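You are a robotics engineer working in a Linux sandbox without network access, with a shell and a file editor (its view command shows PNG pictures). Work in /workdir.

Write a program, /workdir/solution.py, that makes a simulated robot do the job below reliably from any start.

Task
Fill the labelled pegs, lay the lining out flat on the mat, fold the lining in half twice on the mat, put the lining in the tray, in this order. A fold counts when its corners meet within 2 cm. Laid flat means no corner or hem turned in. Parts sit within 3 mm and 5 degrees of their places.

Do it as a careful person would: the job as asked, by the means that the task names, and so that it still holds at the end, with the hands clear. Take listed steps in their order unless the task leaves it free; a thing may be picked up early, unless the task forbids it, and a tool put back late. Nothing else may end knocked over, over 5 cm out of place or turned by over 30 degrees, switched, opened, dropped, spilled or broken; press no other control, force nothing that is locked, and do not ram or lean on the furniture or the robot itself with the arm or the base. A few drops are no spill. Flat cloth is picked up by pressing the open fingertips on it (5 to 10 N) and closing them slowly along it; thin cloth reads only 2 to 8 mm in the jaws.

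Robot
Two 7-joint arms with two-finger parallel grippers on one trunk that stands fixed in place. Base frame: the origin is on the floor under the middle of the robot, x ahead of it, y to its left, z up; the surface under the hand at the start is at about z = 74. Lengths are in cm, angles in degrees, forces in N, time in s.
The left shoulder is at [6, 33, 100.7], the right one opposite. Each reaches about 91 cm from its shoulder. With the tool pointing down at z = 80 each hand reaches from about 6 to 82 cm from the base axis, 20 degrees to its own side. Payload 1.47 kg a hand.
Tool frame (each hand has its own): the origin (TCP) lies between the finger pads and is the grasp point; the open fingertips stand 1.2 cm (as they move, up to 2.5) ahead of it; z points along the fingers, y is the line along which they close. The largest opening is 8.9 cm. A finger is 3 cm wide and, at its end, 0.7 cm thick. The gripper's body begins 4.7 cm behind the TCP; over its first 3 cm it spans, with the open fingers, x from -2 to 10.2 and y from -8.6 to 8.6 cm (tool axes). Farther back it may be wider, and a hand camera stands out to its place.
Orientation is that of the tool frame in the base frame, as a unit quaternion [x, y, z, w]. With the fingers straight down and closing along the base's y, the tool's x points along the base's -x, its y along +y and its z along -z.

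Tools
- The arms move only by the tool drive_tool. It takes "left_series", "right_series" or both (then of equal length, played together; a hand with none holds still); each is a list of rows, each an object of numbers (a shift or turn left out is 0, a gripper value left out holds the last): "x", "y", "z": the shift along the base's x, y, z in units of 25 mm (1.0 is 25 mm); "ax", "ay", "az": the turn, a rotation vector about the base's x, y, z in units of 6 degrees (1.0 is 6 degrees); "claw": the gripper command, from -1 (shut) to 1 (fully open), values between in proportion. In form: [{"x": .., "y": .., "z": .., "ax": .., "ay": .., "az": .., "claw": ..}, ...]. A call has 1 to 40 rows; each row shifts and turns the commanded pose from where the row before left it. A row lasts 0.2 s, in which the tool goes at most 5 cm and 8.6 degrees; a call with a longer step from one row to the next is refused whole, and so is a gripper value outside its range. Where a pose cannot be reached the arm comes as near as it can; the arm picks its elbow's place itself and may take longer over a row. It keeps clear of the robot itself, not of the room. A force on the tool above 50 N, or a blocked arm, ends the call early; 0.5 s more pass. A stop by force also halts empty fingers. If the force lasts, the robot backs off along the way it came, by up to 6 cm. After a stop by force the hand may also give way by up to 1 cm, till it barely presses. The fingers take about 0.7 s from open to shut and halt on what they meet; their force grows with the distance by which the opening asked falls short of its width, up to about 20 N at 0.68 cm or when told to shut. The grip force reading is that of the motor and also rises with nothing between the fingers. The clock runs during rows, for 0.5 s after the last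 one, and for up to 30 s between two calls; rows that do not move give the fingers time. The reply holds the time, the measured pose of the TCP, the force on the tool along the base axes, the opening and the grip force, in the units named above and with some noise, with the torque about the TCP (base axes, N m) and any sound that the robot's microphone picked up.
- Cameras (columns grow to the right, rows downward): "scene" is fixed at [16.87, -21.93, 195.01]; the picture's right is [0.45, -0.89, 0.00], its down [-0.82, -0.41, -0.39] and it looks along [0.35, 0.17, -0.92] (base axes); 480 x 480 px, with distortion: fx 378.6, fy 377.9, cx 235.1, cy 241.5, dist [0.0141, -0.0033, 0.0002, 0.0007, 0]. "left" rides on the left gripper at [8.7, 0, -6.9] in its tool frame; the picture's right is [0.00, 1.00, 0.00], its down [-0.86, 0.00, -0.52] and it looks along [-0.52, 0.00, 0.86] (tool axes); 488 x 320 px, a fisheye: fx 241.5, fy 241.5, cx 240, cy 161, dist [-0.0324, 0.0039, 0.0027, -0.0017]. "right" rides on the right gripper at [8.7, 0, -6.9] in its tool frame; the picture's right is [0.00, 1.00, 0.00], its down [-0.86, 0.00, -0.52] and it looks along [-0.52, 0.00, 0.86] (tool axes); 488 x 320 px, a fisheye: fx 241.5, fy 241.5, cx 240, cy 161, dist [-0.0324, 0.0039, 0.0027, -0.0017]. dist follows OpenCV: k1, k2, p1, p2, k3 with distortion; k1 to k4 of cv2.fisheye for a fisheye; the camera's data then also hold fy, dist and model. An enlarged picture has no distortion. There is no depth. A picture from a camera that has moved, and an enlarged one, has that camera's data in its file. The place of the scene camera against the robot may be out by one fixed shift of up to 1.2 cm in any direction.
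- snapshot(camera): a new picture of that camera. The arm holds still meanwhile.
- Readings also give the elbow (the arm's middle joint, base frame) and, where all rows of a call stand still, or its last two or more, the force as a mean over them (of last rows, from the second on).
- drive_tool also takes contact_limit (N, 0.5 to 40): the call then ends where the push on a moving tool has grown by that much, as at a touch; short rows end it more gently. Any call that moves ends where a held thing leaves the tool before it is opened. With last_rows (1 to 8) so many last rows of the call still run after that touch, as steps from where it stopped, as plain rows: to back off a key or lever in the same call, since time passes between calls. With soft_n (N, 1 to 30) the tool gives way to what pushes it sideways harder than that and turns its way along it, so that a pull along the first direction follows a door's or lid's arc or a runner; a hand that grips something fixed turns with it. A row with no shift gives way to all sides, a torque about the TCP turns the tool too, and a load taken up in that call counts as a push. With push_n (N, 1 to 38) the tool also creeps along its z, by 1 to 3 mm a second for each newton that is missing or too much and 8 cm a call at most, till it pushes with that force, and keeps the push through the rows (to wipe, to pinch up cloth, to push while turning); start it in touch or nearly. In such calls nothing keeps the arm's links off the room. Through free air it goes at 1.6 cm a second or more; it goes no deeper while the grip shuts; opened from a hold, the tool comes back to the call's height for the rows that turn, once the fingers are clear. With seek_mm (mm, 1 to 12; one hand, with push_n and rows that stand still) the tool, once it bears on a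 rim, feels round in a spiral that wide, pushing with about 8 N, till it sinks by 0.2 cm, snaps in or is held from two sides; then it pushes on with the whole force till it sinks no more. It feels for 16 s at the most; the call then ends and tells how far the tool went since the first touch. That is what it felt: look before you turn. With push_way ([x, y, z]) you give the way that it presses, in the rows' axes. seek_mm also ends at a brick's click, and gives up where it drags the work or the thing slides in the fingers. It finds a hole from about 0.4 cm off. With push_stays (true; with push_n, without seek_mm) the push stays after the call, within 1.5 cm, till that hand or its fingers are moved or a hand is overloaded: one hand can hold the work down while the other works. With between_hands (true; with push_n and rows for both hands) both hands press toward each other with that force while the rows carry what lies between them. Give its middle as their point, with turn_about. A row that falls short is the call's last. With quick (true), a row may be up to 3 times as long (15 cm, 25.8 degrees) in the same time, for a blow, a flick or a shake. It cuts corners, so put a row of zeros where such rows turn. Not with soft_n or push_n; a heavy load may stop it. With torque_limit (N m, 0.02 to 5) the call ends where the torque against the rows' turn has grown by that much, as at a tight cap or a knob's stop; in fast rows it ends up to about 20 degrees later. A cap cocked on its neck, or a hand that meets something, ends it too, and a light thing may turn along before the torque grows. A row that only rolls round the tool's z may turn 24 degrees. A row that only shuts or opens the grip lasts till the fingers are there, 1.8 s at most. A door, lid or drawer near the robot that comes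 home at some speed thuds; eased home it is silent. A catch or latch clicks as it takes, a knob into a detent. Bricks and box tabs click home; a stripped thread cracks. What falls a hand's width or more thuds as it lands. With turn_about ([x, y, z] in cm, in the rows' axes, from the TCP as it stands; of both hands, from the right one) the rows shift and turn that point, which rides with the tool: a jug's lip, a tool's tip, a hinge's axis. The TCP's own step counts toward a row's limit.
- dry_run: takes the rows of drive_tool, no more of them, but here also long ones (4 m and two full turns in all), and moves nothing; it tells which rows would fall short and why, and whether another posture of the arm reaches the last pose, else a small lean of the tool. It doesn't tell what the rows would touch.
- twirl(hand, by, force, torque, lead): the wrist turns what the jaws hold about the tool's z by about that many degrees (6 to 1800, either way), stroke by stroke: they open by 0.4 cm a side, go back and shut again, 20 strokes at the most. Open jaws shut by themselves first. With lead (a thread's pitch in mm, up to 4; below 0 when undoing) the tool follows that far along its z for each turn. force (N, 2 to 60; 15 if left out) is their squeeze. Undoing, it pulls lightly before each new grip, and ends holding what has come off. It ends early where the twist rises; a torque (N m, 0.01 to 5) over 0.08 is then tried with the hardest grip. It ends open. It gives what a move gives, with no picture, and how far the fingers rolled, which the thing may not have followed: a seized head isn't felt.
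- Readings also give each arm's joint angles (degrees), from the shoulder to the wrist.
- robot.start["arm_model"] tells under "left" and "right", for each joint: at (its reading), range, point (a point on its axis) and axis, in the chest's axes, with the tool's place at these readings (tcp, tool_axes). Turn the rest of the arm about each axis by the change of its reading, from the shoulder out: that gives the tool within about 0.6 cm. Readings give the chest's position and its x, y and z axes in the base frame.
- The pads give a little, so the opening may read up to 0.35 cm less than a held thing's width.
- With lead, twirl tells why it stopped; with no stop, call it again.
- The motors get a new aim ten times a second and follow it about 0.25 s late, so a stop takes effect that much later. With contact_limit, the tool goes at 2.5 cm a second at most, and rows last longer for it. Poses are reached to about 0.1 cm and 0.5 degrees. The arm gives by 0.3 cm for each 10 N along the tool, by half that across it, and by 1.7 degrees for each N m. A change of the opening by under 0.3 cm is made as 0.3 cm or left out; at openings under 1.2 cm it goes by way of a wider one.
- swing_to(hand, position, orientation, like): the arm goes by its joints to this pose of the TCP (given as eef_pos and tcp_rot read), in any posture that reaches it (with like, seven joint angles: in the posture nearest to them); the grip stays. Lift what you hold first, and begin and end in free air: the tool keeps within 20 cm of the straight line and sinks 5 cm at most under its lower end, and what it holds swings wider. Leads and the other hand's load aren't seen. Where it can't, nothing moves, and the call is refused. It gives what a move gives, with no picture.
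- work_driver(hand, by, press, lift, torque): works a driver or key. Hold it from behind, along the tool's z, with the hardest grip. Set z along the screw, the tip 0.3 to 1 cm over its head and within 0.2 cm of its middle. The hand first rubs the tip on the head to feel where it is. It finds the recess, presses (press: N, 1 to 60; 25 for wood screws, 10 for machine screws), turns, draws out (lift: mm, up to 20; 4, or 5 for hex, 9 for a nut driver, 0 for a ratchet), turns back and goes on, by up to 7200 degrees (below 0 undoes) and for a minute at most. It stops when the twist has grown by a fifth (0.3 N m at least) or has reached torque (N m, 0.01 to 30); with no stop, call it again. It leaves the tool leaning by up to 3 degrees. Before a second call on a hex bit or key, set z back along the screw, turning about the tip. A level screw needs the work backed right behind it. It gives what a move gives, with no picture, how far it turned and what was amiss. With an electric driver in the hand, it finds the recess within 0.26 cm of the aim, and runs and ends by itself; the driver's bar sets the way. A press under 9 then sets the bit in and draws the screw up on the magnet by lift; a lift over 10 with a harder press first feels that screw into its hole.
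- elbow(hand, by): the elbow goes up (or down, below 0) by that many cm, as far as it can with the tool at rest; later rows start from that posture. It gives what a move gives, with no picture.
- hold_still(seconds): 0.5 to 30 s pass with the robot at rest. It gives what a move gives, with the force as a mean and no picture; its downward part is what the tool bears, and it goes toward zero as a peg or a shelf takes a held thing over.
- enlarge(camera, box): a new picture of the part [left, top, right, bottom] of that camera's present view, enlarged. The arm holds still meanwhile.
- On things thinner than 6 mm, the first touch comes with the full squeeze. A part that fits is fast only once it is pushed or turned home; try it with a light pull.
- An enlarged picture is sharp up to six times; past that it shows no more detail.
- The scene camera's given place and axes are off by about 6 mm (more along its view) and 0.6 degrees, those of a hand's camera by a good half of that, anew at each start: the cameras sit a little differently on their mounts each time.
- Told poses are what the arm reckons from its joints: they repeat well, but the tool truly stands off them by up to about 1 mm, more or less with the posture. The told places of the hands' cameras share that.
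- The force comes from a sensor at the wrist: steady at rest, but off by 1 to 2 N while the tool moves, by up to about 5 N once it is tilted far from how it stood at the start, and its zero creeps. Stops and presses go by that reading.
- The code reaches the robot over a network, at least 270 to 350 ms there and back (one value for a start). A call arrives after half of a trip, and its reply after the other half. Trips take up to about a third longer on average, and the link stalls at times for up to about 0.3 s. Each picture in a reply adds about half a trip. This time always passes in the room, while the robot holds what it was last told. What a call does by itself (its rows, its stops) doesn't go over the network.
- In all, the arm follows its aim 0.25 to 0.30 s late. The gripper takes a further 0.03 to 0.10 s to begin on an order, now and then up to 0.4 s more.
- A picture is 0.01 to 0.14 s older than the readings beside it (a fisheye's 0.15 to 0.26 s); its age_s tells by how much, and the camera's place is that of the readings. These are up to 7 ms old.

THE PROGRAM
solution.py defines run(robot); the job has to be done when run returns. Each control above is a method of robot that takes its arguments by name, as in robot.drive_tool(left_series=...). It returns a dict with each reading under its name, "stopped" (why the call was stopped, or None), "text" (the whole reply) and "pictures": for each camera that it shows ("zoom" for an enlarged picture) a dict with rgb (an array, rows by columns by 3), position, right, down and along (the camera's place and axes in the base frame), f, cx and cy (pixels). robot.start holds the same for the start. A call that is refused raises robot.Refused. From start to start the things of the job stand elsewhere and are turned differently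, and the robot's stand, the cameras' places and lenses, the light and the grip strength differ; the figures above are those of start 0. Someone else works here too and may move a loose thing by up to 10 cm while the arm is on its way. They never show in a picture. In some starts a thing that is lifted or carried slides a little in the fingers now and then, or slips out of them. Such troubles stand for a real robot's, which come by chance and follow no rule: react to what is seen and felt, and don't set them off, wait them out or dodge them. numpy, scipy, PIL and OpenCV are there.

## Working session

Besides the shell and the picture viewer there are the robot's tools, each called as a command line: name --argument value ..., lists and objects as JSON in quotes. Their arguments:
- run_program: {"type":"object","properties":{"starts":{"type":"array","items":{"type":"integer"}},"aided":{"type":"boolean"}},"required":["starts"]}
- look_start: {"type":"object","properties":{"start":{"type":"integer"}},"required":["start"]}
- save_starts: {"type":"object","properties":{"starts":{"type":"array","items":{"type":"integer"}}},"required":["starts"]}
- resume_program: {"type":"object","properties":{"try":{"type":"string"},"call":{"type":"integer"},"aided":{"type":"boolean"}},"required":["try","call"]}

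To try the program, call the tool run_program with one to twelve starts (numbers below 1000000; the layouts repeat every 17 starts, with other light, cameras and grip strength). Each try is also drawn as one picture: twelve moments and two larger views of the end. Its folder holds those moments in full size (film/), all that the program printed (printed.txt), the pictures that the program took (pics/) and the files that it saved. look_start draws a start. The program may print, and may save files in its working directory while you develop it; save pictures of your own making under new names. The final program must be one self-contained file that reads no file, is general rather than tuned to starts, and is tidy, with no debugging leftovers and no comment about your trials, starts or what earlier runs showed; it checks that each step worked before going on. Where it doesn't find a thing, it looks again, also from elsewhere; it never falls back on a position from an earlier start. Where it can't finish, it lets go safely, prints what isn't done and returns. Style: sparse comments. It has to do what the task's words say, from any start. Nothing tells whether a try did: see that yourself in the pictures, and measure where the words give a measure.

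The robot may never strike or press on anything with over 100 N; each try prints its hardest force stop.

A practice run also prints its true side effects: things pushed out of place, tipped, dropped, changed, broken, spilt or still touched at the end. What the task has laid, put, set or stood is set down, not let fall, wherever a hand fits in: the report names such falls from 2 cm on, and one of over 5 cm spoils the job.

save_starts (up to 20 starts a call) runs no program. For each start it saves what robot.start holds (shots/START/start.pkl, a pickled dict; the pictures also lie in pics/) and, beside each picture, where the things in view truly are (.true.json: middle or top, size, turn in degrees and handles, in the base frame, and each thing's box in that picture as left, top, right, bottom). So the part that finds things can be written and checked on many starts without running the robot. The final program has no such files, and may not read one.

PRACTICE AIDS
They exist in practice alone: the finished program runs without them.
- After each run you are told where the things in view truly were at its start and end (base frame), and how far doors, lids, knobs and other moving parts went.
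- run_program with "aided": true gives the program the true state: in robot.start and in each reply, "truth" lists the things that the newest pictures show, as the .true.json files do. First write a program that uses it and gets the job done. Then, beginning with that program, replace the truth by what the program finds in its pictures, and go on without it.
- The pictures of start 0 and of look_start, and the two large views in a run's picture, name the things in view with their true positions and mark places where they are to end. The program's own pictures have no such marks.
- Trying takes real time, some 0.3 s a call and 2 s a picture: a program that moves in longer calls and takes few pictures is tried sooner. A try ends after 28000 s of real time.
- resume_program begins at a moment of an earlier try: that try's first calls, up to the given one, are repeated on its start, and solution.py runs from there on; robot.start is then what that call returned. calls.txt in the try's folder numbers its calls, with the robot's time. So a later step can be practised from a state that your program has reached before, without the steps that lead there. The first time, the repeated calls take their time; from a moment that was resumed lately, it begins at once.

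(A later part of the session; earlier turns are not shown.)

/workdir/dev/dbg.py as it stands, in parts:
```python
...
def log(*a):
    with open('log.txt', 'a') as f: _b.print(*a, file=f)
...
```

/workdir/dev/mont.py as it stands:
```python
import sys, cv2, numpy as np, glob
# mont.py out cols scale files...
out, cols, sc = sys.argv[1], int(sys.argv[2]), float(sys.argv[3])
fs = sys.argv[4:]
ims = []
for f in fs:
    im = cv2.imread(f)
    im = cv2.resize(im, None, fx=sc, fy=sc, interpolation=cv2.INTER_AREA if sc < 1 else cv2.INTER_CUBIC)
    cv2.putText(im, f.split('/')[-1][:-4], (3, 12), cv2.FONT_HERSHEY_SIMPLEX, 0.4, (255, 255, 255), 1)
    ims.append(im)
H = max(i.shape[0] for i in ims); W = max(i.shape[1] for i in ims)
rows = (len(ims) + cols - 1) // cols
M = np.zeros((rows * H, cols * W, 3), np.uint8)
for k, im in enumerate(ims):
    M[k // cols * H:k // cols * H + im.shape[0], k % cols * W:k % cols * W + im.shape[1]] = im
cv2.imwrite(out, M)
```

run_program --starts '[0,1,3,4,5,7,8,9,11,12]' --aided true

```text
start 0: the program ran to its end; ended at 589 s after 261 calls; force stops 0; side effects: none; picture: runs/049_start0/film.png
truly, at the start (base frame, cm): spool of red thread middle [36.8, 11.4, 75.6], turned 52.0 degrees; roll of teal binding middle [26.4, 38.6, 75.5], turned -125.0 degrees; roll of black webbing middle [32.6, 28.5, 76.0], turned 158.0 degrees; lining middle [57.3, 28.3, 76.0], its own corners [[54.2, 32.3, 74.1], [47.8, 23.9, 75.5], [66.3, 27.6, 74.1], [61.6, 40.4, 74.1]], 24% lying open; mat top [54.5, -8.0, 74.0], turned -90.0 degrees; tray top [37.7, -42.0, 74.5], turned -90.0 degrees; trimmings board middle [30.0, 25.5, 74.4], turned -90.0 degrees; leaflet middle [74.5, -19.9, 87.3], turned -85.0 degrees; tray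 middle [41.5, -42.0, 76.5], turned -90.0 degrees
truly, at the end (base frame, cm): spool of red thread middle [52.8, -33.8, 79.3], turned 176.0 degrees; roll of teal binding middle [52.8, -42.0, 77.8], turned -126.0 degrees; roll of black webbing middle [52.8, -50.3, 78.0], turned 124.0 degrees; lining middle [44.5, 15.6, 75.2], its own corners [[44.9, 9.8, 74.1], [42.4, 38.0, 74.1], [45.8, 17.6, 75.9], [40.7, -5.3, 74.1]], 49% lying open; mat top [54.5, -8.0, 74.0], turned -90.0 degrees; tray top [37.7, -42.0, 74.5], turned -90.0 degrees; trimmings board middle [29.4, 36.8, 74.4], turned -91.0 degrees; leaflet middle [74.5, -19.9, 87.3], turned -85.0 degrees; tray middle [41.5, -42.0, 76.5], turned -90.0 degrees
FAILED the lining does not lie flat
588.1 940

start 1: the program ran to its end; ended at 666 s after 270 calls; force stops 2, the hardest at 71 N; side effects: none; picture: runs/049_start1/film.png
truly, at the start (base frame, cm): spool of red thread middle [27.6, 8.7, 75.6], turned -1.0 degrees; roll of teal binding middle [34.1, 38.4, 75.5], turned -111.0 degrees; roll of black webbing middle [33.4, 24.6, 76.0], turned -105.0 degrees; lining middle [55.8, 19.5, 75.9], its own corners [[51.1, 24.7, 74.1], [47.3, 11.3, 76.0], [65.6, 21.2, 74.1], [57.8, 33.4, 74.1]], 25% lying open; mat top [54.5, -8.0, 74.0], turned -90.0 degrees; tray top [37.7, -42.0, 74.5], turned -90.0 degrees; trimmings board middle [30.0, 25.5, 74.4], turned -90.0 degrees; leaflet middle [73.4, -6.7, 87.3], turned -97.0 degrees; tray middle [41.5, -42.0, 76.5], turned -90.0 degrees
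truly, at the end (base frame, cm): spool of red thread middle [52.8, -33.8, 79.3], turned 118.0 degrees; roll of teal binding middle [52.7, -42.0, 77.8], turned -115.0 degrees; roll of black webbing middle [52.8, -50.2, 78.0], turned -105.0 degrees; lining middle [41.1, -11.2, 74.3], its own corners [[30.4, 10.8, 74.1], [20.7, -25.2, 73.4], [52.0, -29.4, 74.1], [58.6, 2.7, 76.3]], 91% lying open; mat top [54.5, -8.0, 74.0], turned -90.0 degrees; tray top [37.7, -42.0, 74.5], turned -90.0 degrees; tray middle [41.5, -42.0, 76.5], turned -90.0 degrees; leaflet middle [73.4, -6.7, 87.3], turned -97.0 degrees
FAILED the lining does not lie flat
665.1 1284

start 3: the program ran to its end; ended at 479 s after 227 calls; force stops 0; side effects: none; picture: runs/049_start3/film.png
truly, at the start (base frame, cm): spool of red thread middle [31.9, 15.8, 77.3], turned -26.0 degrees; roll of teal binding middle [30.7, 33.3, 75.8], turned 163.0 degrees; roll of black webbing middle [32.5, 22.4, 76.0], turned -97.0 degrees; lining middle [49.7, 19.2, 76.0], its own corners [[46.0, 21.7, 74.1], [41.8, 11.9, 75.5], [58.5, 20.6, 74.1], [52.6, 33.5, 74.1]], 28% lying open; mat top [54.5, -8.0, 74.0], turned -90.0 degrees; tray top [37.7, -42.0, 74.5], turned -90.0 degrees; trimmings board middle [30.6, 25.6, 74.4], turned -102.0 degrees; leaflet middle [77.5, -13.3, 87.3], turned -72.0 degrees; tray middle [41.5, -42.0, 76.5], turned -90.0 degrees
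truly, at the end (base frame, cm): spool of red thread middle [52.9, -33.8, 79.3], turned -26.0 degrees; roll of teal binding middle [52.8, -42.0, 77.8], turned 163.0 degrees; roll of black webbing middle [52.8, -50.1, 78.0], turned -93.0 degrees; lining middle [39.0, -5.7, 74.4], its own corners [[32.2, 12.1, 74.4], [33.2, -22.7, 76.0], [32.8, -23.7, 74.1], [32.1, 12.3, 74.1]], 45% lying open; mat top [54.5, -8.0, 74.0], turned -90.0 degrees; tray top [37.7, -42.0, 74.5], turned -90.0 degrees; leaflet middle [77.5, -13.3, 87.3], turned -72.0 degrees; tray middle [41.5, -42.0, 76.5], turned -90.0 degrees; trimmings board middle [30.7, 36.6, 74.4], turned -102.0 degrees
FAILED the lining is out of reach
478.6 649

start 4: the program ran to its end; ended at 470 s after 224 calls; force stops 0; side effects: none; picture: runs/049_start4/film.png
truly, at the start (base frame, cm): spool of red thread middle [26.7, 31.0, 77.3], turned 154.0 degrees; roll of teal binding middle [32.2, 24.8, 75.8], turned 177.0 degrees; roll of black webbing middle [35.0, 35.3, 75.8], turned -101.0 degrees; lining middle [48.8, 28.2, 76.0], its own corners [[46.3, 34.2, 74.1], [39.2, 22.3, 75.5], [59.5, 27.4, 74.1], [50.2, 40.6, 74.1]], 27% lying open; mat top [54.5, 2.0, 74.0], turned -90.0 degrees; tray top [37.7, -32.0, 74.5], turned -90.0 degrees; trimmings board middle [30.0, 35.5, 74.4], turned -90.0 degrees; tray middle [41.5, -32.0, 76.5], turned -90.0 degrees; leaflet middle [75.9, -5.5, 87.3], turned -78.0 degrees
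truly, at the end (base frame, cm): spool of red thread middle [52.8, -23.9, 79.3], turned 155.0 degrees; roll of teal binding middle [52.9, -32.1, 77.8], turned -176.0 degrees; roll of black webbing middle [52.8, -40.3, 78.0], turned -99.0 degrees; lining middle [39.2, 3.7, 74.3], its own corners [[32.4, 22.1, 74.3], [32.6, -14.7, 74.3], [32.9, -14.7, 74.1], [32.5, 22.3, 74.1]], 46% lying open; mat top [54.5, 2.0, 74.0], turned -90.0 degrees; tray top [37.7, -32.0, 74.5], turned -90.0 degrees; leaflet middle [75.9, -5.5, 87.3], turned -78.0 degrees; tray middle [41.5, -32.0, 76.5], turned -90.0 degrees; trimmings board middle [29.4, 46.1, 74.4], turned -91.0 degrees
FAILED the lining is out of reach
468.9 668

start 5: the program ran to its end; ended at 506 s after 225 calls; force stops 0; side effects: none; picture: runs/049_start5/film.png
truly, at the start (base frame, cm): spool of red thread middle [33.0, 14.8, 77.3], turned -70.0 degrees; roll of teal binding middle [26.0, 13.3, 75.6], turned -110.0 degrees; roll of black webbing middle [27.3, 29.9, 76.0], turned -117.0 degrees; lining middle [52.3, 17.8, 76.0], its own corners [[47.2, 23.8, 74.1], [44.7, 9.4, 75.7], [61.7, 19.9, 74.1], [51.0, 29.6, 74.1]], 26% lying open; mat top [54.5, -8.0, 74.0], turned -90.0 degrees; tray top [37.7, -42.0, 74.5], turned -90.0 degrees; trimmings board middle [30.0, 25.5, 74.4], turned -90.0 degrees; leaflet middle [73.4, -17.4, 87.3], turned -74.0 degrees; tray middle [41.5, -42.0, 76.5], turned -90.0 degrees
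truly, at the end (base frame, cm): spool of red thread middle [52.9, -33.7, 79.3], turned -68.0 degrees; roll of teal binding middle [52.9, -41.9, 77.8], turned -114.0 degrees; roll of black webbing middle [52.9, -50.2, 78.0], turned -115.0 degrees; lining middle [38.7, -3.1, 74.5], its own corners [[27.5, 13.9, 74.1], [24.3, -16.6, 74.1], [53.3, -23.1, 75.0], [54.6, 14.5, 74.2]], 87% lying open; mat top [54.5, -8.0, 74.0], turned -90.0 degrees; tray top [37.7, -42.0, 74.5], turned -90.0 degrees; trimmings board middle [29.6, 37.0, 74.4], turned -90.0 degrees; leaflet middle [73.4, -17.4, 87.3], turned -74.0 degrees
FAILED the lining does not lie flat
505.2 892

start 7: the program ran to its end; ended at 579 s after 241 calls; force stops 0; side effects: none; picture: runs/049_start7/film.png
truly, at the start (base frame, cm): spool of red thread middle [30.4, 17.8, 77.3], turned -140.0 degrees; roll of teal binding middle [32.0, 33.5, 75.8], turned 10.0 degrees; roll of black webbing middle [29.0, 25.2, 76.0], turned -87.0 degrees; lining middle [58.3, 17.6, 76.2], its own corners [[54.8, 20.4, 74.1], [49.1, 11.4, 75.3], [68.8, 13.7, 74.1], [61.6, 31.1, 74.1]], 26% lying open; mat top [54.5, -8.0, 74.0], turned -90.0 degrees; tray top [37.7, -42.0, 74.5], turned -90.0 degrees; leaflet middle [69.2, -9.2, 87.3], turned -90.0 degrees; trimmings board middle [29.0, 25.6, 74.4], turned -87.0 degrees; tray middle [41.5, -42.0, 76.5], turned -90.0 degrees
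truly, at the end (base frame, cm): spool of red thread middle [52.8, -34.7, 79.3], turned -159.0 degrees; roll of teal binding middle [52.6, -42.9, 77.8], turned 4.0 degrees; roll of black webbing middle [52.6, -51.1, 78.0], turned -86.0 degrees; lining middle [32.9, -17.6, 74.6], its own corners [[22.3, -2.7, 67.0], [29.6, -26.9, 74.7], [57.2, -26.0, 74.5], [22.1, -23.4, 74.1]], 43% lying open; mat top [54.5, -8.0, 74.0], turned -90.0 degrees; tray top [37.5, -42.6, 74.5], turned -91.0 degrees; leaflet middle [69.2, -9.2, 87.3], turned -90.0 degrees; tray middle [41.4, -42.7, 76.5], turned -91.0 degrees
FAILED the lining does not lie flat
578.5 1091

start 8: the program ran to its end; ended at 768 s after 294 calls; force stops 0; side effects: none; picture: runs/049_start8/film.png
truly, at the start (base frame, cm): spool of red thread middle [29.0, 15.7, 77.3], turned -22.0 degrees; roll of teal binding middle [33.2, 33.9, 75.8], turned -131.0 degrees; roll of black webbing middle [28.1, 24.0, 76.0], turned -95.0 degrees; lining middle [53.4, 21.0, 75.9], its own corners [[50.8, 27.0, 74.1], [45.5, 14.3, 75.6], [64.7, 20.9, 74.1], [58.5, 33.0, 74.1]], 26% lying open; mat top [54.5, -8.0, 74.0], turned -90.0 degrees; tray top [37.7, -42.0, 74.5], turned -90.0 degrees; leaflet middle [70.5, -6.9, 87.3], turned -89.0 degrees; trimmings board middle [30.0, 25.5, 74.4], turned -90.0 degrees; tray middle [41.5, -42.0, 76.5], turned -90.0 degrees
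truly, at the end (base frame, cm): spool of red thread middle [52.9, -34.3, 79.3], turned -31.0 degrees; roll of teal binding middle [52.7, -42.5, 77.8], turned -132.0 degrees; roll of black webbing middle [52.7, -50.7, 78.0], turned -96.0 degrees; lining middle [50.6, -0.5, 74.5], its own corners [[53.9, 24.5, 74.3], [40.6, -3.4, 74.1], [52.4, -23.7, 74.3], [40.6, 4.4, 74.1]], 46% lying open; mat top [54.5, -8.0, 74.0], turned -90.0 degrees; tray top [37.6, -42.4, 74.5], turned -91.0 degrees; leaflet middle [70.5, -6.9, 87.3], turned -89.0 degrees; tray middle [41.5, -42.4, 76.5], turned -91.0 degrees; trimmings board middle [29.8, 36.6, 74.4], turned -90.0 degrees
FAILED the lining does not lie flat
767.4 1523

start 9: the program ran to its end; ended at 647 s after 277 calls; force stops 0; side effects: none; picture: runs/049_start9/film.png
truly, at the start (base frame, cm): spool of red thread middle [34.4, 19.8, 75.6], turned 18.0 degrees; roll of teal binding middle [34.5, 43.0, 75.6], turned -114.0 degrees; roll of black webbing middle [29.5, 33.0, 76.0], turned 20.0 degrees; lining middle [58.5, 28.3, 75.7], its own corners [[55.3, 31.5, 74.1], [49.2, 21.6, 75.4], [68.2, 28.7, 74.1], [64.6, 42.1, 74.1]], 30% lying open; mat top [54.5, 2.0, 74.0], turned -90.0 degrees; tray top [37.7, -32.0, 74.5], turned -90.0 degrees; trimmings board middle [30.0, 35.5, 74.4], turned -90.0 degrees; leaflet middle [74.2, -9.4, 87.3], turned -108.0 degrees; tray middle [41.5, -32.0, 76.5], turned -90.0 degrees
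truly, at the end (base frame, cm): spool of red thread middle [52.8, -23.9, 79.3], turned 118.0 degrees; roll of teal binding middle [52.8, -32.0, 77.8], turned -113.0 degrees; roll of black webbing middle [52.9, -40.2, 78.0], turned 21.0 degrees; lining middle [40.8, 4.1, 74.2], its own corners [[24.1, 23.5, 74.2], [26.0, -15.4, 74.6], [53.4, -15.8, 74.1], [55.1, 21.8, 74.1]], 93% lying open; mat top [54.5, 2.0, 74.0], turned -90.0 degrees; tray top [37.7, -32.0, 74.5], turned -90.0 degrees; leaflet middle [74.2, -9.4, 87.3], turned -108.0 degrees; tray middle [41.5, -32.0, 76.5], turned -90.0 degrees
FAILED the lining does not lie flat
646.1 1045

start 11: the program ran to its end; ended at 661 s after 294 calls; force stops 0; side effects: none; picture: runs/049_start11/film.png
truly, at the start (base frame, cm): spool of red thread middle [38.5, 25.6, 75.6], turned 101.0 degrees; roll of teal binding middle [29.8, 31.9, 75.8], turned -87.0 degrees; roll of black webbing middle [26.8, 21.8, 76.0], turned -31.0 degrees; lining middle [50.6, 23.6, 75.8], its own corners [[46.6, 25.4, 74.1], [41.3, 15.2, 75.6], [58.1, 24.5, 74.1], [51.8, 36.3, 74.1]], 23% lying open; mat top [54.5, -8.0, 74.0], turned -90.0 degrees; tray top [37.7, -42.0, 74.5], turned -90.0 degrees; leaflet middle [74.2, -18.7, 87.3], turned -76.0 degrees; trimmings board middle [30.3, 23.4, 74.4], turned -87.0 degrees; tray middle [41.5, -42.0, 76.5], turned -90.0 degrees
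truly, at the end (base frame, cm): spool of red thread middle [52.8, -33.7, 79.3], turned -86.0 degrees; roll of teal binding middle [52.9, -42.1, 77.8], turned -85.0 degrees; roll of black webbing middle [52.8, -50.2, 78.0], turned -29.0 degrees; lining middle [41.9, -5.3, 74.3], its own corners [[26.5, -25.5, 74.2], [26.5, 14.1, 74.2], [58.2, 12.9, 74.1], [51.5, -18.8, 74.1]], 92% lying open; mat top [54.5, -8.0, 74.0], turned -90.0 degrees; tray top [37.7, -42.0, 74.5], turned -90.0 degrees; leaflet middle [74.2, -18.7, 87.3], turned -76.0 degrees; tray middle [41.5, -42.0, 76.5], turned -90.0 degrees; trimmings board middle [30.3, 36.5, 74.4], turned -87.0 degrees
FAILED the lining does not lie flat
660.0 1035

start 12: the program ran to its end; ended at 435 s after 194 calls; force stops 0; side effects: none; picture: runs/049_start12/film.png
truly, at the start (base frame, cm): spool of red thread middle [29.5, 4.7, 75.6], turned 2.0 degrees; roll of teal binding middle [33.7, 29.8, 75.8], turned -101.0 degrees; roll of black webbing middle [30.6, 21.0, 76.0], turned 17.0 degrees; lining middle [49.5, 23.9, 76.2], its own corners [[45.5, 28.2, 74.1], [41.6, 17.0, 75.8], [57.6, 23.8, 74.1], [54.3, 35.5, 74.1]], 22% lying open; mat top [54.5, -8.0, 74.0], turned -90.0 degrees; tray top [37.7, -42.0, 74.5], turned -90.0 degrees; trimmings board middle [32.2, 21.5, 74.4], turned -101.0 degrees; leaflet middle [73.7, -18.9, 87.3], turned -101.0 degrees; tray middle [41.5, -42.0, 76.5], turned -90.0 degrees
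truly, at the end (base frame, cm): spool of red thread middle [52.8, -33.9, 79.3], turned 147.0 degrees; roll of teal binding middle [52.8, -42.0, 77.8], turned -102.0 degrees; roll of black webbing middle [52.8, -50.3, 78.0], turned 17.0 degrees; lining middle [38.7, -6.4, 74.3], its own corners [[21.1, 11.1, 74.5], [24.3, -21.7, 74.1], [53.9, -24.5, 74.3], [49.8, 12.5, 75.2]], 89% lying open; mat top [54.5, -8.0, 74.0], turned -90.0 degrees; tray top [37.7, -42.0, 74.5], turned -90.0 degrees; trimmings board middle [32.1, 36.6, 74.4], turned -101.0 degrees; tray middle [41.5, -42.0, 76.5], turned -90.0 degrees
FAILED the lining does not lie flat
434.6 823
```

```bash
cd /workdir; cat > dev/sum.sh <<'E'
#!/bin/bash
# sum.sh run start... : condensed cloth log
r=$1; shift
for s in "$@"; do echo "=== $s"; sed -n '/CLOTH/,$p' /workdir/runs/${r}_start$s/log.txt | grep -v -E '^\[(pinched|touched|released|trailed|taut|triangle|up|down|zip)|^   \{' | sed -E "s/'inward': \[[^]]*\], //; s/corners \[\[.*\]\] //; s/ r[0-9]+ / /; s/; the commanded pose is now the measured one//; s/out of reach, approached as far as the arm can: row [0-9]+//; s/'//g" | cut -c1-190; done
E
chmod +x dev/sum.sh; dev/sum.sh 049 3 4 0 1 5
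```

```text
=== 3
CLOTH 230.2
[LOOK] t236.6  [[46.0,21.7,74.1],[41.8,11.9,75.5],[58.5,20.6,74.1],[52.6,33.5,74.1]] 0.28
  share 0.283 off [13.7 13.  12.6 13.4] plain 3 [151, 42, 36, 11, 77, 7, 24]
OPEN
corner {tip: [52.6, 33.3], angle: 92.5, crooked: 0.03, runs: [10.8, 8.6]} 7
tail {tip: [34.7, -3.3], angle: 99.3, crooked: 0.08, runs: [3.8, 6.4]} 27
gap 43.1
hem gap 30.7
   !! 326.2 left hand  (row 5: the arm would meet the other arm; short by 0.6 cm and 0.0 degrees)
[LOOK] t338.0  [[22.5,14.6,75.0],[23.5,-20.9,75.0],[39.3,-23.0,74.3],[54.6,9.2,74.1]] 0.81
  share 0.849 off [5.8 6.4 3.  1.1] plain 2 [84, 71, 26, 46, 9, 10, 127, 155, 85]
HANG 22 90
   !! 366.6 left hand  (row 3: the arm would meet the other arm; short by 0.0 cm and 3.0 degrees)
   !! 366.6 right hand  (row 3: the arm would meet the other arm; short by 0.0 cm and 3.0 degrees)
   !! 366.6 stopped in row 3 (left hand): the arm was blocked (arm near the other arm)
[LOOK] t374.4  [[27.1,16.0,74.1],[23.7,-22.6,75.8],[55.2,-24.4,74.6],[55.4,14.9,74.1]] 0.95
  share 0.98 off [0.1 0.2 1.7 1.9] plain 4 [15, 6, 26, 25]
SMOOTH
[LOOK] t387.6  [[25.2,16.4,74.7],[22.5,-22.2,75.6],[54.0,-24.6,74.6],[55.7,14.8,74.1]] 0.98
  share 1.016 off [0.  0.3 0.8 0.7] plain 4 [18, 7, 19, 15]
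flat [[ 21.9 -22.8] [ 54.3 -24.8] [ 55.7  15.2] [ 24.8  16.9]] [32.5 40.  30.9 39.8]
FLAT t 395.6 gaps [38.7, 39.4, 30.5, 31.6, 50.1, 49.7] open 0.98 top 75.6 [[25.2,16.4,74.7],[22.5,-22.2,75.6],[54.0,-24.6,74.6],[55.7,14.8,74.1]]
half [[ 30.9 -26. ] [ 46.9 -26.2] [ 46.8  13.7] [ 30.7  14.1]] [16.  39.9 16.1 40.1]
FOLD1 t 445.0 gaps [38.6, 39.7, 0.2, 2.3, 39.6, 38.8] open 0.51 top 76.1 [[30.8,13.7,74.3],[31.5,-24.9,76.1],[30.9,-25.9,74.1],[30.8,13.8,74.1]]
   !! 478.6 left hand  (row 8: the arm would meet the other arm; short by 4.4 cm and 2.0 degrees)
FAILED the lining is out of reach
=== 4
CLOTH 235.4
[LOOK] t242.2  [[46.3,34.2,74.1],[39.2,22.3,75.5],[59.5,27.4,74.1],[50.2,40.6,74.1]] 0.27
  share 0.283 off [14.7 12.5 14.5 13.5] plain 1 [48, 7, 60, 28, 88, 54, 71, 37]
OPEN
corner {tip: [49.1, 40.4], angle: 104.4, crooked: 0.08, runs: [6.2, 6.2]} 28
TROUBLE the lining is not in the fingers
[LOOK] t267.2  [[45.5,35.2,74.1],[39.2,22.3,75.5],[59.5,27.4,74.1],[53.4,42.0,74.1]] 0.29
  share 0.305 off [15.1  9.8 13.  16.5] plain 3 [38, 49, 10, 67, 6, 27, 70, 86]
OPEN
corner {tip: [52.7, 42.3], angle: 90.8, crooked: 0.02, runs: [8.6, 4.6]} 6
tail {tip: [44.4, 4.3], angle: 88.1, crooked: 0.04, runs: [10.2, 11.2]} 4
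gap 46.5
hem gap 29.8
   !! 359.6 stopped in row 5 (left hand): the arm was blocked (arm near the other arm)
[LOOK] t369.7  [[23.3,22.0,74.1],[24.1,-16.1,74.1],[55.3,-15.6,74.9],[55.2,23.6,74.1]] 0.97
  share 0.967 off [1.  0.9 0.3 1.2] plain 4 [37, 8, 7, 16]
SMOOTH
[LOOK] t383.1  [[22.7,22.9,74.1],[23.3,-16.7,74.1],[55.3,-15.5,74.9],[55.2,23.5,74.1]] 0.99
  share 0.994 off [0.1 0.7 0.3 0.4] plain 4 [13, 7, 6, 8]
flat [[ 23.5 -16.5] [ 55.3 -15.6] [ 55.   23.2] [ 22.8  22.7]] [31.8 38.8 32.2 39.3]
FLAT t 391.5 gaps [39.6, 39.0, 32.5, 32.0, 50.4, 51.3] open 0.99 top 74.9 [[22.7,22.9,74.1],[23.3,-16.7,74.1],[55.3,-15.5,74.9],[55.2,23.5,74.1]]
half [[ 30.6 -15.7] [ 46.8 -16.1] [ 46.7  23.3] [ 30.8  23.7]] [16.2 39.4 16.  39.4]
FOLD1 t 434.0 gaps [39.6, 39.6, 0.2, 0.5, 39.5, 39.7] open 0.5 top 75.2 [[30.6,23.7,74.2],[30.6,-15.9,74.3],[31.0,-15.8,74.1],[30.8,23.8,74.1]]
   !! 468.9 left hand  (row 5: the arm would meet the other arm; short by 1.8 cm and 1.0 degrees)
FAILED the lining is out of reach
=== 0
CLOTH 247.3
[LOOK] t254.4  [[54.2,32.3,74.1],[47.8,23.9,75.5],[66.3,27.6,74.1],[61.6,40.4,74.1]] 0.24
  share 0.258 off [13.5 16.  16.  12.4] plain 1 [47, 70, 5, 32, 95, 126, 101, 64]
OPEN
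corner {tip: [61.1, 40.3], angle: 90.9, crooked: 0.02, runs: [9.8, 5.0]} 5
tail {tip: [47.1, -1.8], angle: 86.5, crooked: 0.03, runs: [10.2, 12.2]} 5
gap 39.4
hem gap 28.2
   !! 344.9 right hand  (row 4: the arm would meet the other arm; short by 0.0 cm and 3.0 degrees)
[LOOK] t354.9  [[23.4,13.6,74.1],[24.5,-20.9,74.1],[51.1,-17.0,74.1],[54.7,14.4,74.1]] 0.88
  share 0.896 off [1.8 3.2 2.3 2.5] plain 2 [29, 45, 12, 44]
OPEN
corner {tip: [54.3, 14.3], angle: 94.3, crooked: 0.06, runs: [10.6, 12.2]} 12
tail {tip: [44.0, -8.1], angle: 93.2, crooked: 0.03, runs: [12.2, 9.2]} 8
gap 45.8
hem gap 32.5
[LOOK] t455.5  [[23.9,17.4,74.1],[20.7,-18.7,66.3],[44.8,-27.1,74.9],[55.6,10.6,74.3]] 0.9
  share 0.885 off [4.8 3.7 1.  0.2] plain 4 [12, 7, 5, 13, 62, 89]
HANG 7 0
   !! 479.7 stopped in row 5 (left hand): the arm was blocked (arm near the other arm)
[LOOK] t486.8  [[25.2,15.1,74.1],[24.9,-24.4,74.1],[57.3,-24.1,74.1],[56.1,9.8,74.1]] 0.98
  share 0.984 off [0.7 1.8 2.8 0.4] plain 4 [6, 15, 14, 73, 5]
SMOOTH
[LOOK] t499.4  [[25.1,15.0,74.1],[25.6,-24.2,74.1],[58.2,-23.2,74.2],[56.2,10.5,74.1]] 0.98
  share 0.996 off [0.5 1.6 2.1 0.3] plain 4 [5, 16, 11, 87, 11]
HANG 15 180
   !! 522.5 stopped in row 5 (left hand): the arm was blocked (arm near the other arm)
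[LOOK] t530.1  [[24.3,9.6,74.1],[22.8,-23.6,74.1],[54.1,-24.5,74.7],[51.2,12.2,74.1]] 0.88
  share 0.885 off [2.8 1.2 2.1 3.3] plain 3 [11, 35, 60, 55, 102, 30]
OPEN
corner {tip: [22.2, -23.8], angle: 93.6, crooked: 0.06, runs: [12.2, 8.6]} 11
tail {tip: [40.5, -7.7], angle: 129.7, crooked: 0.08, runs: [10.0, 4.0]} 54
   !! 583.0 stopped in row 2 (right hand): the held thing left the tool
TROUBLE the lining is not in the fingers
FAILED the lining does not lie flat
=== 1
CLOTH 188.3
[LOOK] t194.5  [[51.1,24.7,74.1],[47.3,11.3,76.0],[65.6,21.2,74.1],[57.8,33.4,74.1]] 0.25
  share 0.261 off [13.8 12.6 14.  16.1] plain 1 [117, 49, 47, 42, 69, 53, 93, 5]
OPEN
corner {tip: [45.4, 25.5], angle: 86.5, crooked: 0.04, runs: [6.4, 8.8]} 5
tail {tip: [39.8, -2.6], angle: 86.5, crooked: 0.03, runs: [6.4, 6.0]} 7
gap 41.9
hem gap 28.4
[LOOK] t297.6  [[55.3,8.6,74.1],[23.7,13.0,74.1],[20.0,-18.0,69.9],[45.3,-22.3,74.3]] 0.82
  share 0.811 off [4.4 4.4 4.  3.9] plain 4 [51, 17, 11, 30, 10]
OPEN
corner {tip: [23.5, 12.4], angle: 94.6, crooked: 0.04, runs: [12.2, 7.0]} 10
tail {tip: [43.9, -4.6], angle: 101.7, crooked: 0.05, runs: [10.2, 6.4]} 19
gap 41.5
hem gap 34.0
[LOOK] t402.3  [[37.8,-29.4,74.1],[53.4,5.5,74.1],[23.8,16.2,74.9],[19.9,-15.8,62.3]] 0.79
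  share 0.777 off [8.8 7.1 2.3 0.9] plain 4 [22, 22, 7, 14, 86]
HANG 22 0
   !! 427.1 left hand  (row 4: the arm would meet the other arm; short by 0.0 cm and 5.0 degrees)
[LOOK] t434.3  [[55.3,-21.0,74.1],[58.3,11.1,74.1],[26.1,14.7,74.6],[25.9,-23.3,76.4]] 0.91
  share 0.926 off [1.5 2.9 2.5 0.5] plain 3 [89, 45, 20, 14, 7]
HANG 26 90
   !! 445.3 stopped in row 1 (left hand): the arm was blocked (hand on the other arm)
TROUBLE the lining is not in the fingers
   !! 458.3 stopped in row 8 (right hand): the force on the tool passed its limit at 71 N (the readings are from after the stop) (hand on the other arm)
   !! 460.2 stopped in row 3 (right hand): the force on the tool passed its limit at 59 N (the readings are from after the stop) (hand on the other arm)
[LOOK] t460.2  [[55.4,-20.9,74.1],[56.8,-5.8,74.8],[39.9,-4.2,76.5],[26.7,-18.7,76.5]] 0.43
  share 0.441 off [ 8.1 12.5 11.3 13. ] plain 2 [66, 38, 29, 18, 99, 78, 117, 51, 21]
OPEN
corner {tip: [40.9, -0.2], angle: 106.3, crooked: 0.02, runs: [9.4, 6.4]} 21
tail {tip: [51.2, -12.3], angle: 88.6, crooked: 0.02, runs: [7.2, 12.0]} 3
gap 49.4
   !! 543.0 stopped in row 10 (left hand): the held thing left the tool
TROUBLE the lining is not in the fingers
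[LOOK] t554.5  [[47.8,-24.8,76.9],[39.3,-15.1,74.1],[45.2,2.4,74.1],[46.3,-24.2,74.3]] 0.2
  share 0.201 off [14.7 12.5 16.9 15.4] plain 2 [23, 68, 112, 35, 47, 90, 35]
OPEN
corner {tip: [37.6, -24.6], angle: 113.3, crooked: 0.09, runs: [5.8, 8.8]} 35
tail {tip: [42.0, 5.2], angle: 82.4, crooked: 0.05, runs: [10.6, 6.8]} 10
gap 29.7
hem gap 25.3
   !! 659.8 left hand  (row 8: the arm would meet the other arm; short by 0.6 cm and 0.0 degrees)
FAILED the lining does not lie flat
=== 5
CLOTH 175.4
[LOOK] t182.1  [[47.2,23.8,74.1],[44.7,9.4,75.7],[61.7,19.9,74.1],[51.0,29.6,74.1]] 0.26
  share 0.274 off [14.  11.8 15.7 14.8] plain 3 [107, 30, 41, 13, 62, 33, 31, 71]
OPEN
corner {tip: [43.9, 9.6], angle: 63.9, crooked: 0.02, runs: [8.2, 4.2]} 30
tail {tip: [39.9, 12.3], angle: 91.7, crooked: 0.02, runs: [8.6, 12.2]} 6
   !! 215.9 right hand  (row 14: joint 1 at its end (1 is at the shoulder); short by 1.3 cm and 7.0 degrees)
TROUBLE the lining is out of reach
[LOOK] t229.4  [[50.5,31.5,75.9],[45.2,40.8,74.2],[40.7,23.8,74.1],[40.1,11.7,74.2]] 0.28
  share 0.284 off [15.1 11.9 14.6 11.1] plain 2 [8, 44, 54, 69, 34]
OPEN
corner {tip: [39.8, 11.6], angle: 93.6, crooked: 0.02, runs: [9.2, 11.8]} 8
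tail {tip: [41.1, -6.8], angle: 88.1, crooked: 0.03, runs: [10.8, 12.2]} 3
gap 43.1
TROUBLE the lining is not in the fingers
[LOOK] t314.9  [[32.5,0.9,74.1],[52.5,-22.7,74.1],[39.3,-3.3,74.1],[50.6,23.7,74.2]] 0.59
  share 0.584 off [ 9.7 15.2  2.6  8.4] plain 3 [25, 49, 54, 6, 38]
OPEN
corner {tip: [50.6, 24.1], angle: 85.2, crooked: 0.04, runs: [12.2, 7.2]} 6
tail {tip: [46.2, -5.4], angle: 107.9, crooked: 0.14, runs: [7.4, 4.6]} 36
gap 45.4
hem gap 32.8
[LOOK] t408.6  [[23.3,18.1,74.1],[20.3,-18.9,65.8],[43.3,-27.2,75.5],[54.0,10.1,74.2]] 0.88
  share 0.856 off [5.9 4.4 2.  0.7] plain 4 [20, 10, 6, 13, 95, 115]
HANG 10 0
   !! 433.4 stopped in row 5 (left hand): the arm was blocked (arm near the other arm)
[LOOK] t441.2  [[26.1,15.3,74.1],[25.5,-23.3,75.3],[56.7,-22.1,75.0],[55.9,12.0,74.1]] 0.95
  share 0.939 off [1.4 3.8 4.5 0.4] plain 3 [20, 7, 44, 130, 9]
HANG 24 180
   !! 466.7 left hand  (row 4: the arm would meet the other arm; short by 0.0 cm and 5.0 degrees)
   !! 466.7 right hand  (row 4: the arm would meet the other arm; short by 0.0 cm and 3.0 degrees)
[LOOK] t473.9  [[23.9,8.7,74.1],[25.1,-17.6,74.1],[52.6,-23.6,74.9],[54.7,12.3,74.5]] 0.84
  share 0.835 off [4.7 3.1 3.  4.8] plain 3 [9, 43, 56, 18, 14]
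HANG 30 90
   !! 500.8 left hand  (row 3: the arm would meet the other arm; short by 0.0 cm and 3.0 degrees)
   !! 500.8 right hand  (row 3: the arm would meet the other arm; short by 0.0 cm and 3.0 degrees)
   !! 500.8 stopped in row 3 (left hand): the arm was blocked (arm near the other arm)
FAILED the lining does not lie flat
```

```bash
cd /workdir; for s in 0 1 3 4 5 7 8 9 11 12; do echo $s $(ls runs/049_start$s/pics/*zoom.png | xargs -n1 basename | cut -c1-3); done; python3 dev/mont.py tmp/m.png 6 0.64 $(for s in 0 1 3 4 5 9 11 12; do ls runs/049_start$s/pics/*zoom.png; done | head -30)
```

```text
0 209 251 266 274 289
1 175 218 233
3 206 222 229
4 218 226
5 225 240 256
7 212 227 235 250
8 171
9 207 249 264 273 289
11 244 300 315 330
12 191 198 214 229
```

View /workdir/tmp/m.png

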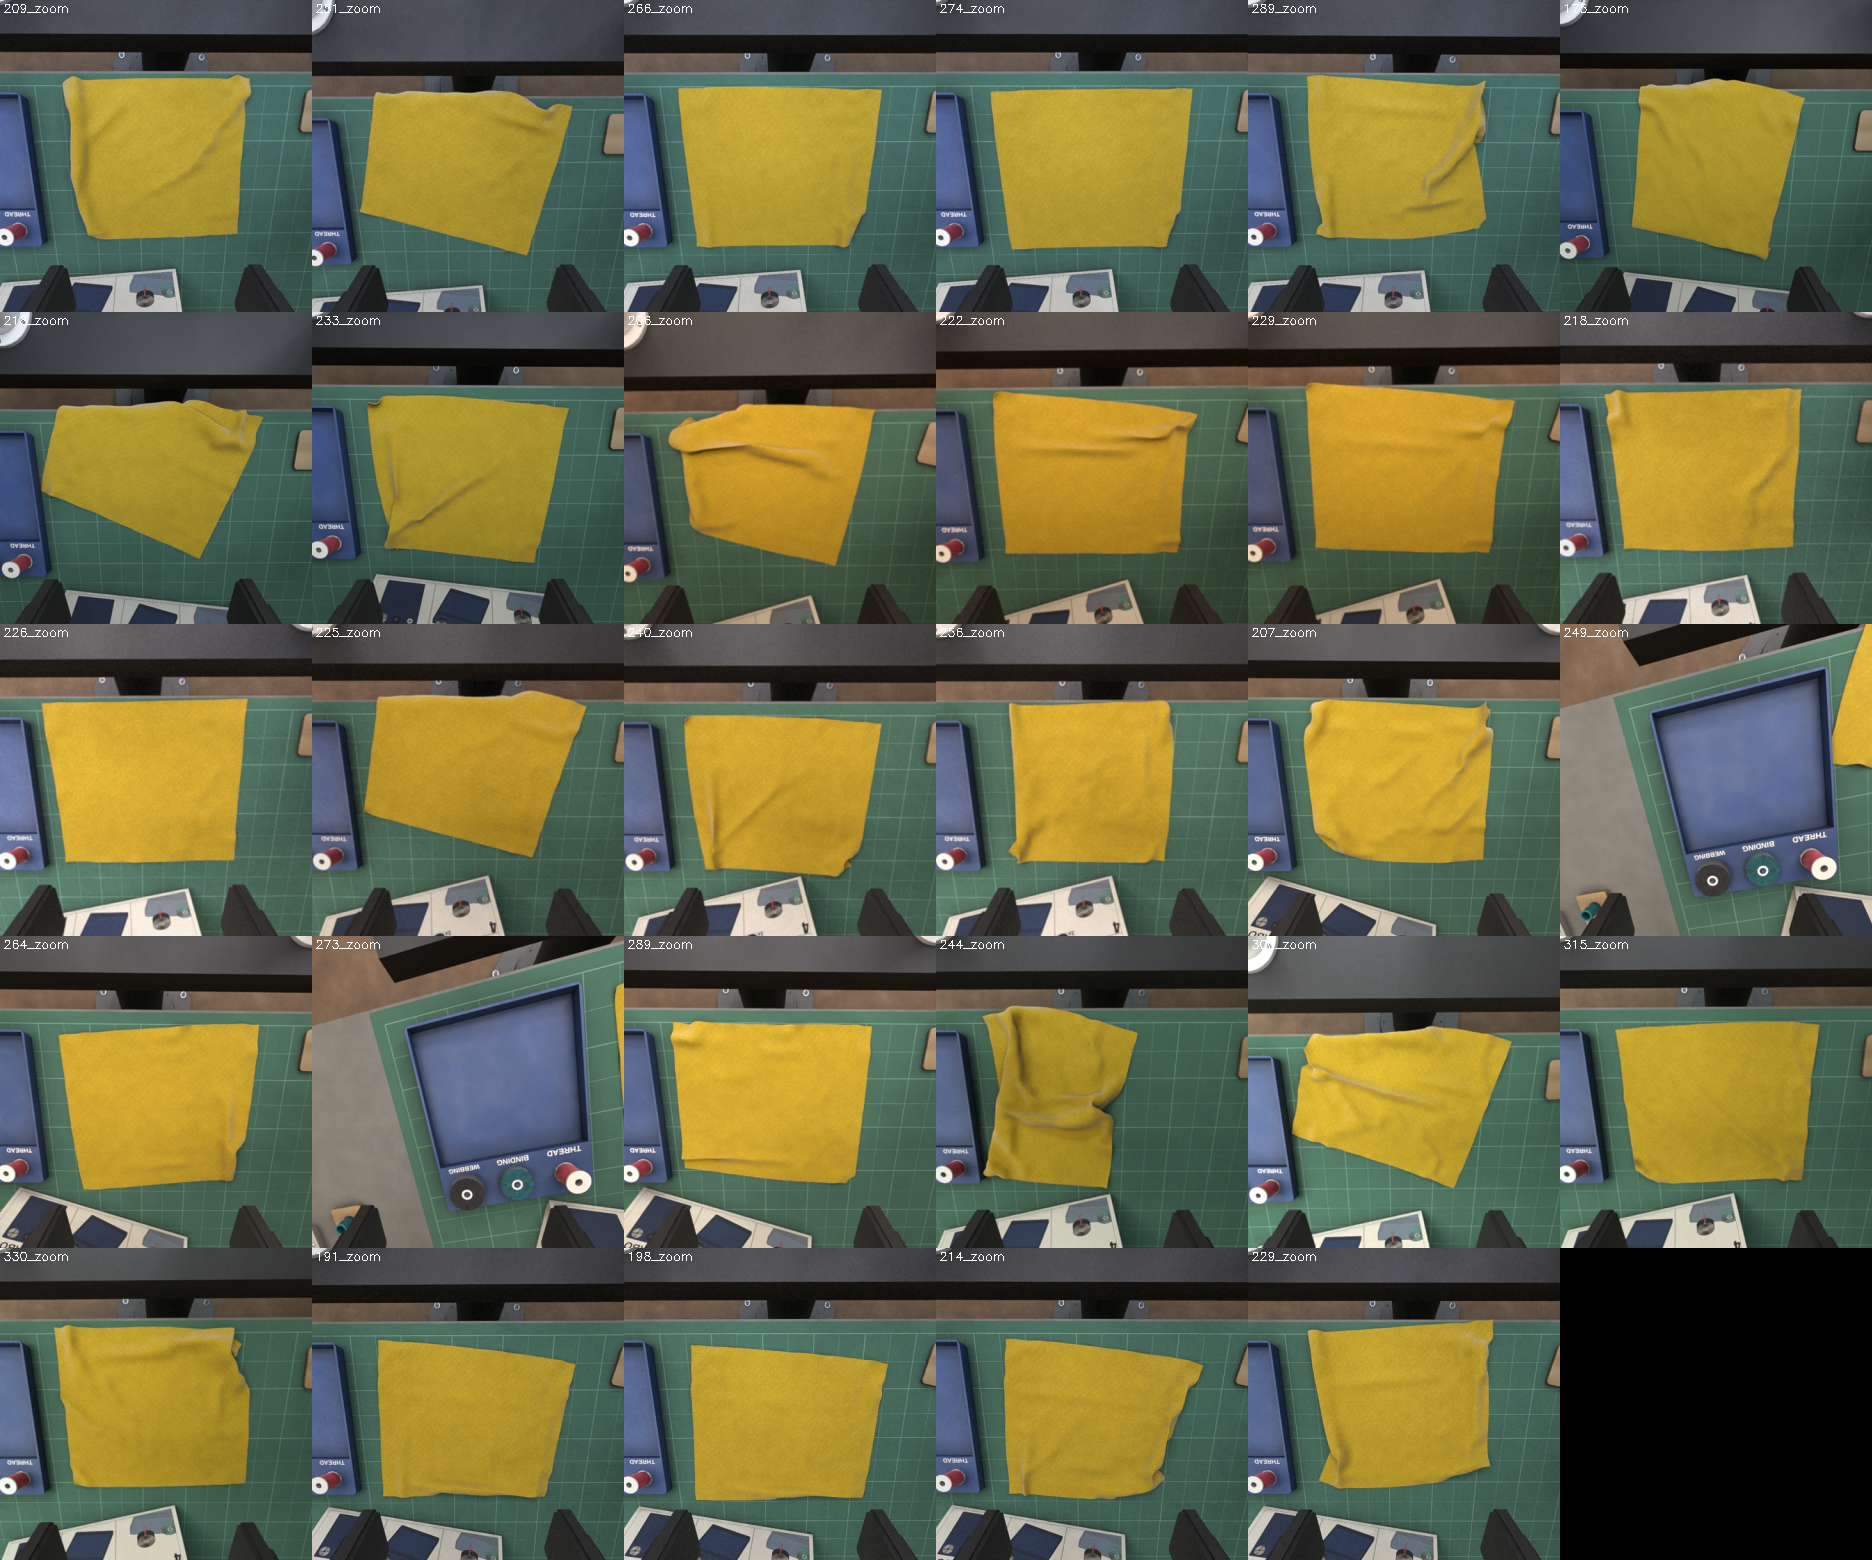

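```bash
cd /workdir; sed -n '/t354.9/,/t455.5/p' runs/049_start0/log.txt | sed -E "s/'inward': \[[^]]*\], //; s/ r[0-9]+ / /; s/'//g" | cut -c1-260; echo; sed -n '/t314.9/,/t408.6/p' runs/049_start5/log.txt | sed -E "s/'inward': \[[^]]*\], //; s/ r[0-9]+ / /; s/'//g" | cut -c1-260; ls runs/049_start0/pics/*.png | tail -16 | xargs -n1 basename | tr '\n' ' '
```

```text
[LOOK] t354.9  [[23.4,13.6,74.1],[24.5,-20.9,74.1],[51.1,-17.0,74.1],[54.7,14.4,74.1]] 0.88
  share 0.896 off [1.8 3.2 2.3 2.5] plain 2 corners [[ 23.9 -22.4] [ 54.4 -20.3] [ 54.3  14. ] [ 23.1  13.2]] [29, 45, 12, 44]
OPEN
corner {tip: [54.3, 14.3], angle: 94.3, crooked: 0.06, runs: [10.6, 12.2]} 12
[pinched] t373.1 l[53.1  9.9 79.2  4.7] F[ 0.3 -0.4 -0.2] w0.22/19.8 [[23.0,14.4,74.1],[25.0,-21.3,74.1],[51.5,-15.4,74.1],[54.9,12.3,74.1]] 0.87
[trailed] t383.1 l[42.8 36.4 81.8 46.7] F[ 0.4 -0.7  0.1] w0.22/19.9 [[43.8,17.4,74.1],[44.3,-7.8,74.3],[40.3,9.7,74.1],[43.6,38.3,76.0]] 0.58
tail {tip: [44.0, -8.1], angle: 93.2, crooked: 0.03, runs: [12.2, 9.2]} 8
[pinched] t395.2 r[ 45.8  -3.9  79.2 -43.5] F[0.6 0.3 0. ] w0.18/7.4 [[43.8,17.4,74.1],[44.1,-5.2,74.6],[40.4,9.6,74.1],[43.7,38.3,76.0]] 0.54
[taut] t401.5 l[ 30.   23.6 104.   47.4] F[ 0.8 -3.2  0. ] w0.22/20.0 r[ 30.1 -22.7 104.  -46.7] F[ 0.8  3.2 -0.2] w0.22/8.0 [[26.7,4.3,80.7],[28.2,-24.0,99.3],[31.3,-1.4,82.7],[30.9,25.3,98.1]] 0.28
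gap 45.8
[touched] t408.9 l[54.6 23.  77.  47.1] F[ 0.4 -1.7  0.2] w0.22/19.7 [[31.8,5.3,74.1],[51.1,-22.8,75.9],[37.7,1.0,74.1],[53.6,26.7,74.1]] 0.53
[released] t413.5  [[31.4,5.0,74.1],[51.3,-22.7,75.7],[37.2,0.4,74.1],[51.8,25.7,74.1]] 0.59
   {tip: [58.3, 15.6], angle: 131.7, crooked: 0.04, runs: [7.2, 12.2]} 48 37.4
   {tip: [51.4, 26.1], angle: 83.1, crooked: 0.03, runs: [12.2, 12.2]} 8 47.6
   {tip: [28.9, 5.6], angle: 118.7, crooked: 0.05, runs: [5.2, 5.6]} 42 36.2
[triangle] t415.9  [[31.4,5.0,74.1],[51.2,-22.8,75.7],[37.2,0.4,74.1],[51.8,25.7,74.1]] 0.59
[pinched] t429.6 l[ 31.4   1.7  79.2 190.9] F[ 0.5 -0.5  0. ] w0.22/17.9 [[28.3,2.3,76.1],[51.2,-22.8,75.7],[37.3,0.4,74.1],[51.2,25.5,74.1]] 0.58
[taut] t434.5 l[ 44.   12.9 104.  165.5] F[ 0.2 -3.1  0.2] w0.22/17.9 r[ 44.  -20.1 104.  -91.1] F[0.8 2.6 0. ] w0.18/7.6 [[41.2,13.8,100.2],[42.4,-20.0,98.9],[40.5,-18.2,74.1],[49.7,17.8,74.1]] 0.16
hem gap 32.5
[touched] t444.3 l[ 24.8   8.8  77.  165.4] F[ 0.7 -0.4  0.4] w0.22/17.7 r[ 27.4 -21.9  77.1 -91.6] F[0.7 0.1 1.1] w0.18/7.7 [[22.3,10.7,74.1],[24.4,-21.4,74.4],[50.8,-24.2,74.8],[54.3,15.0,74.2]] 0.83
[released] t448.8  [[23.9,17.4,74.1],[19.3,-18.7,66.5],[44.8,-27.1,74.9],[55.6,10.6,74.3]] 0.91
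[LOOK] t455.5  [[23.9,17.4,74.1],[20.7,-18.7,66.3],[44.8,-27.1,74.9],[55.6,10.6,74.3]] 0.9

[LOOK] t314.9  [[32.5,0.9,74.1],[52.5,-22.7,74.1],[39.3,-3.3,74.1],[50.6,23.7,74.2]] 0.59
  share 0.584 off [ 9.7 15.2  2.6  8.4] plain 3 corners [[ 52.9 -23.7] [ 58.1 -17. ] [ 50.9  23.7] [ 31.8   0.5]] [25, 49, 54, 6, 38]
OPEN
corner {tip: [50.6, 24.1], angle: 85.2, crooked: 0.04, runs: [12.2, 7.2]} 6
[pinched] t329.6 l[ 49.   19.8  79.5 138.8] F[0.1 0.2 0.5] w0.23/27.9 [[32.4,2.8,74.1],[53.0,-22.6,74.1],[39.3,-2.9,74.1],[49.1,21.1,74.7]] 0.56
[trailed] t340.3 l[ 43.   37.2  82.  137.7] F[-0.1  0.4  0.4] w0.23/28.0 [[47.8,19.4,74.1],[45.6,-5.8,75.3],[47.9,15.0,74.1],[42.6,37.7,76.8]] 0.4
tail {tip: [46.2, -5.4], angle: 107.9, crooked: 0.14, runs: [7.4, 4.6]} 36
[pinched] t353.3 r[ 49.   -1.8  79.3 -56.8] F[ 0.1  0.3 -0.3] w0.23/22.9 [[47.8,19.6,74.2],[48.2,-4.6,75.4],[47.9,14.9,74.2],[42.6,37.7,76.9]] 0.37
[taut] t360.4 l[ 30.   24.1 103.9 137.2] F[ 0.1 -2.4 -0.1] w0.23/27.5 r[ 30.  -21.8 104.  -53.7] F[ 0.1  2.6 -0.5] w0.23/22.5 [[30.0,5.8,80.8],[30.0,-24.0,99.0],[33.1,-4.8,84.3],[29.8,24.8,98.8]] 0.26
gap 45.4
[touched] t367.6 l[ 51.8  23.1  77.1 137.8] F[0.1 0.3 3.6] w0.23/28.1 [[31.4,8.1,74.1],[52.9,-23.2,75.4],[45.8,-5.4,74.1],[52.9,25.2,74.1]] 0.58
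[released] t372.1  [[30.8,7.5,74.1],[52.9,-23.2,75.4],[43.9,-5.7,74.1],[57.9,23.9,74.2]] 0.63
   {tip: [30.3, 7.9], angle: 93.5, crooked: 0.02, runs: [10.2, 12.2]} 7 36.6
[triangle] t376.5  [[30.8,7.5,74.1],[52.9,-23.2,75.5],[43.9,-5.7,74.1],[57.9,23.9,74.2]] 0.63
[pinched] t385.5 l[33.7  4.7 79.3 27.1] F[0.2 0.4 0.2] w0.23/20.2 [[32.3,4.0,75.0],[52.9,-23.1,75.4],[43.3,-5.2,74.1],[57.6,23.9,74.2]] 0.6
[taut] t390.1 l[ 43.9  13.8 104.   -1.8] F[ 0.2 -2.  -0.1] w0.23/20.5 r[ 44.  -19.5 104.  -98.6] F[-0.1  2.4 -0.3] w0.23/23.2 [[42.5,14.1,99.8],[41.8,-20.4,99.8],[45.6,-21.7,76.2],[48.5,16.4,74.1]] 0.13
hem gap 32.8
[touched] t399.9 l[25.1  9.6 77.  -1.9] F[0.3 0.5 0. ] w0.23/19.5 r[ 27.4 -21.5  77.  -99.2] F[0.  0.4 0.2] w0.23/23.3 [[23.7,11.3,74.1],[24.7,-22.4,75.3],[48.7,-25.2,75.5],[53.6,13.3,74.2]] 0.83
[released] t404.4  [[23.3,18.1,74.1],[19.2,-18.9,66.1],[43.3,-27.2,75.5],[54.0,10.1,74.2]] 0.9
[LOOK] t408.6  [[23.3,18.1,74.1],[20.3,-18.9,65.8],[43.3,-27.2,75.5],[54.0,10.1,74.2]] 0.88
194_left.png 208_right.png 209_zoom.png 220_right.png 233_left.png 248_right.png 250_right.png 251_zoom.png 265_right.png 266_zoom.png 273_right.png 274_zoom.png 288_right.png 289_zoom.png 299_right.png 308_scene.png 
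```

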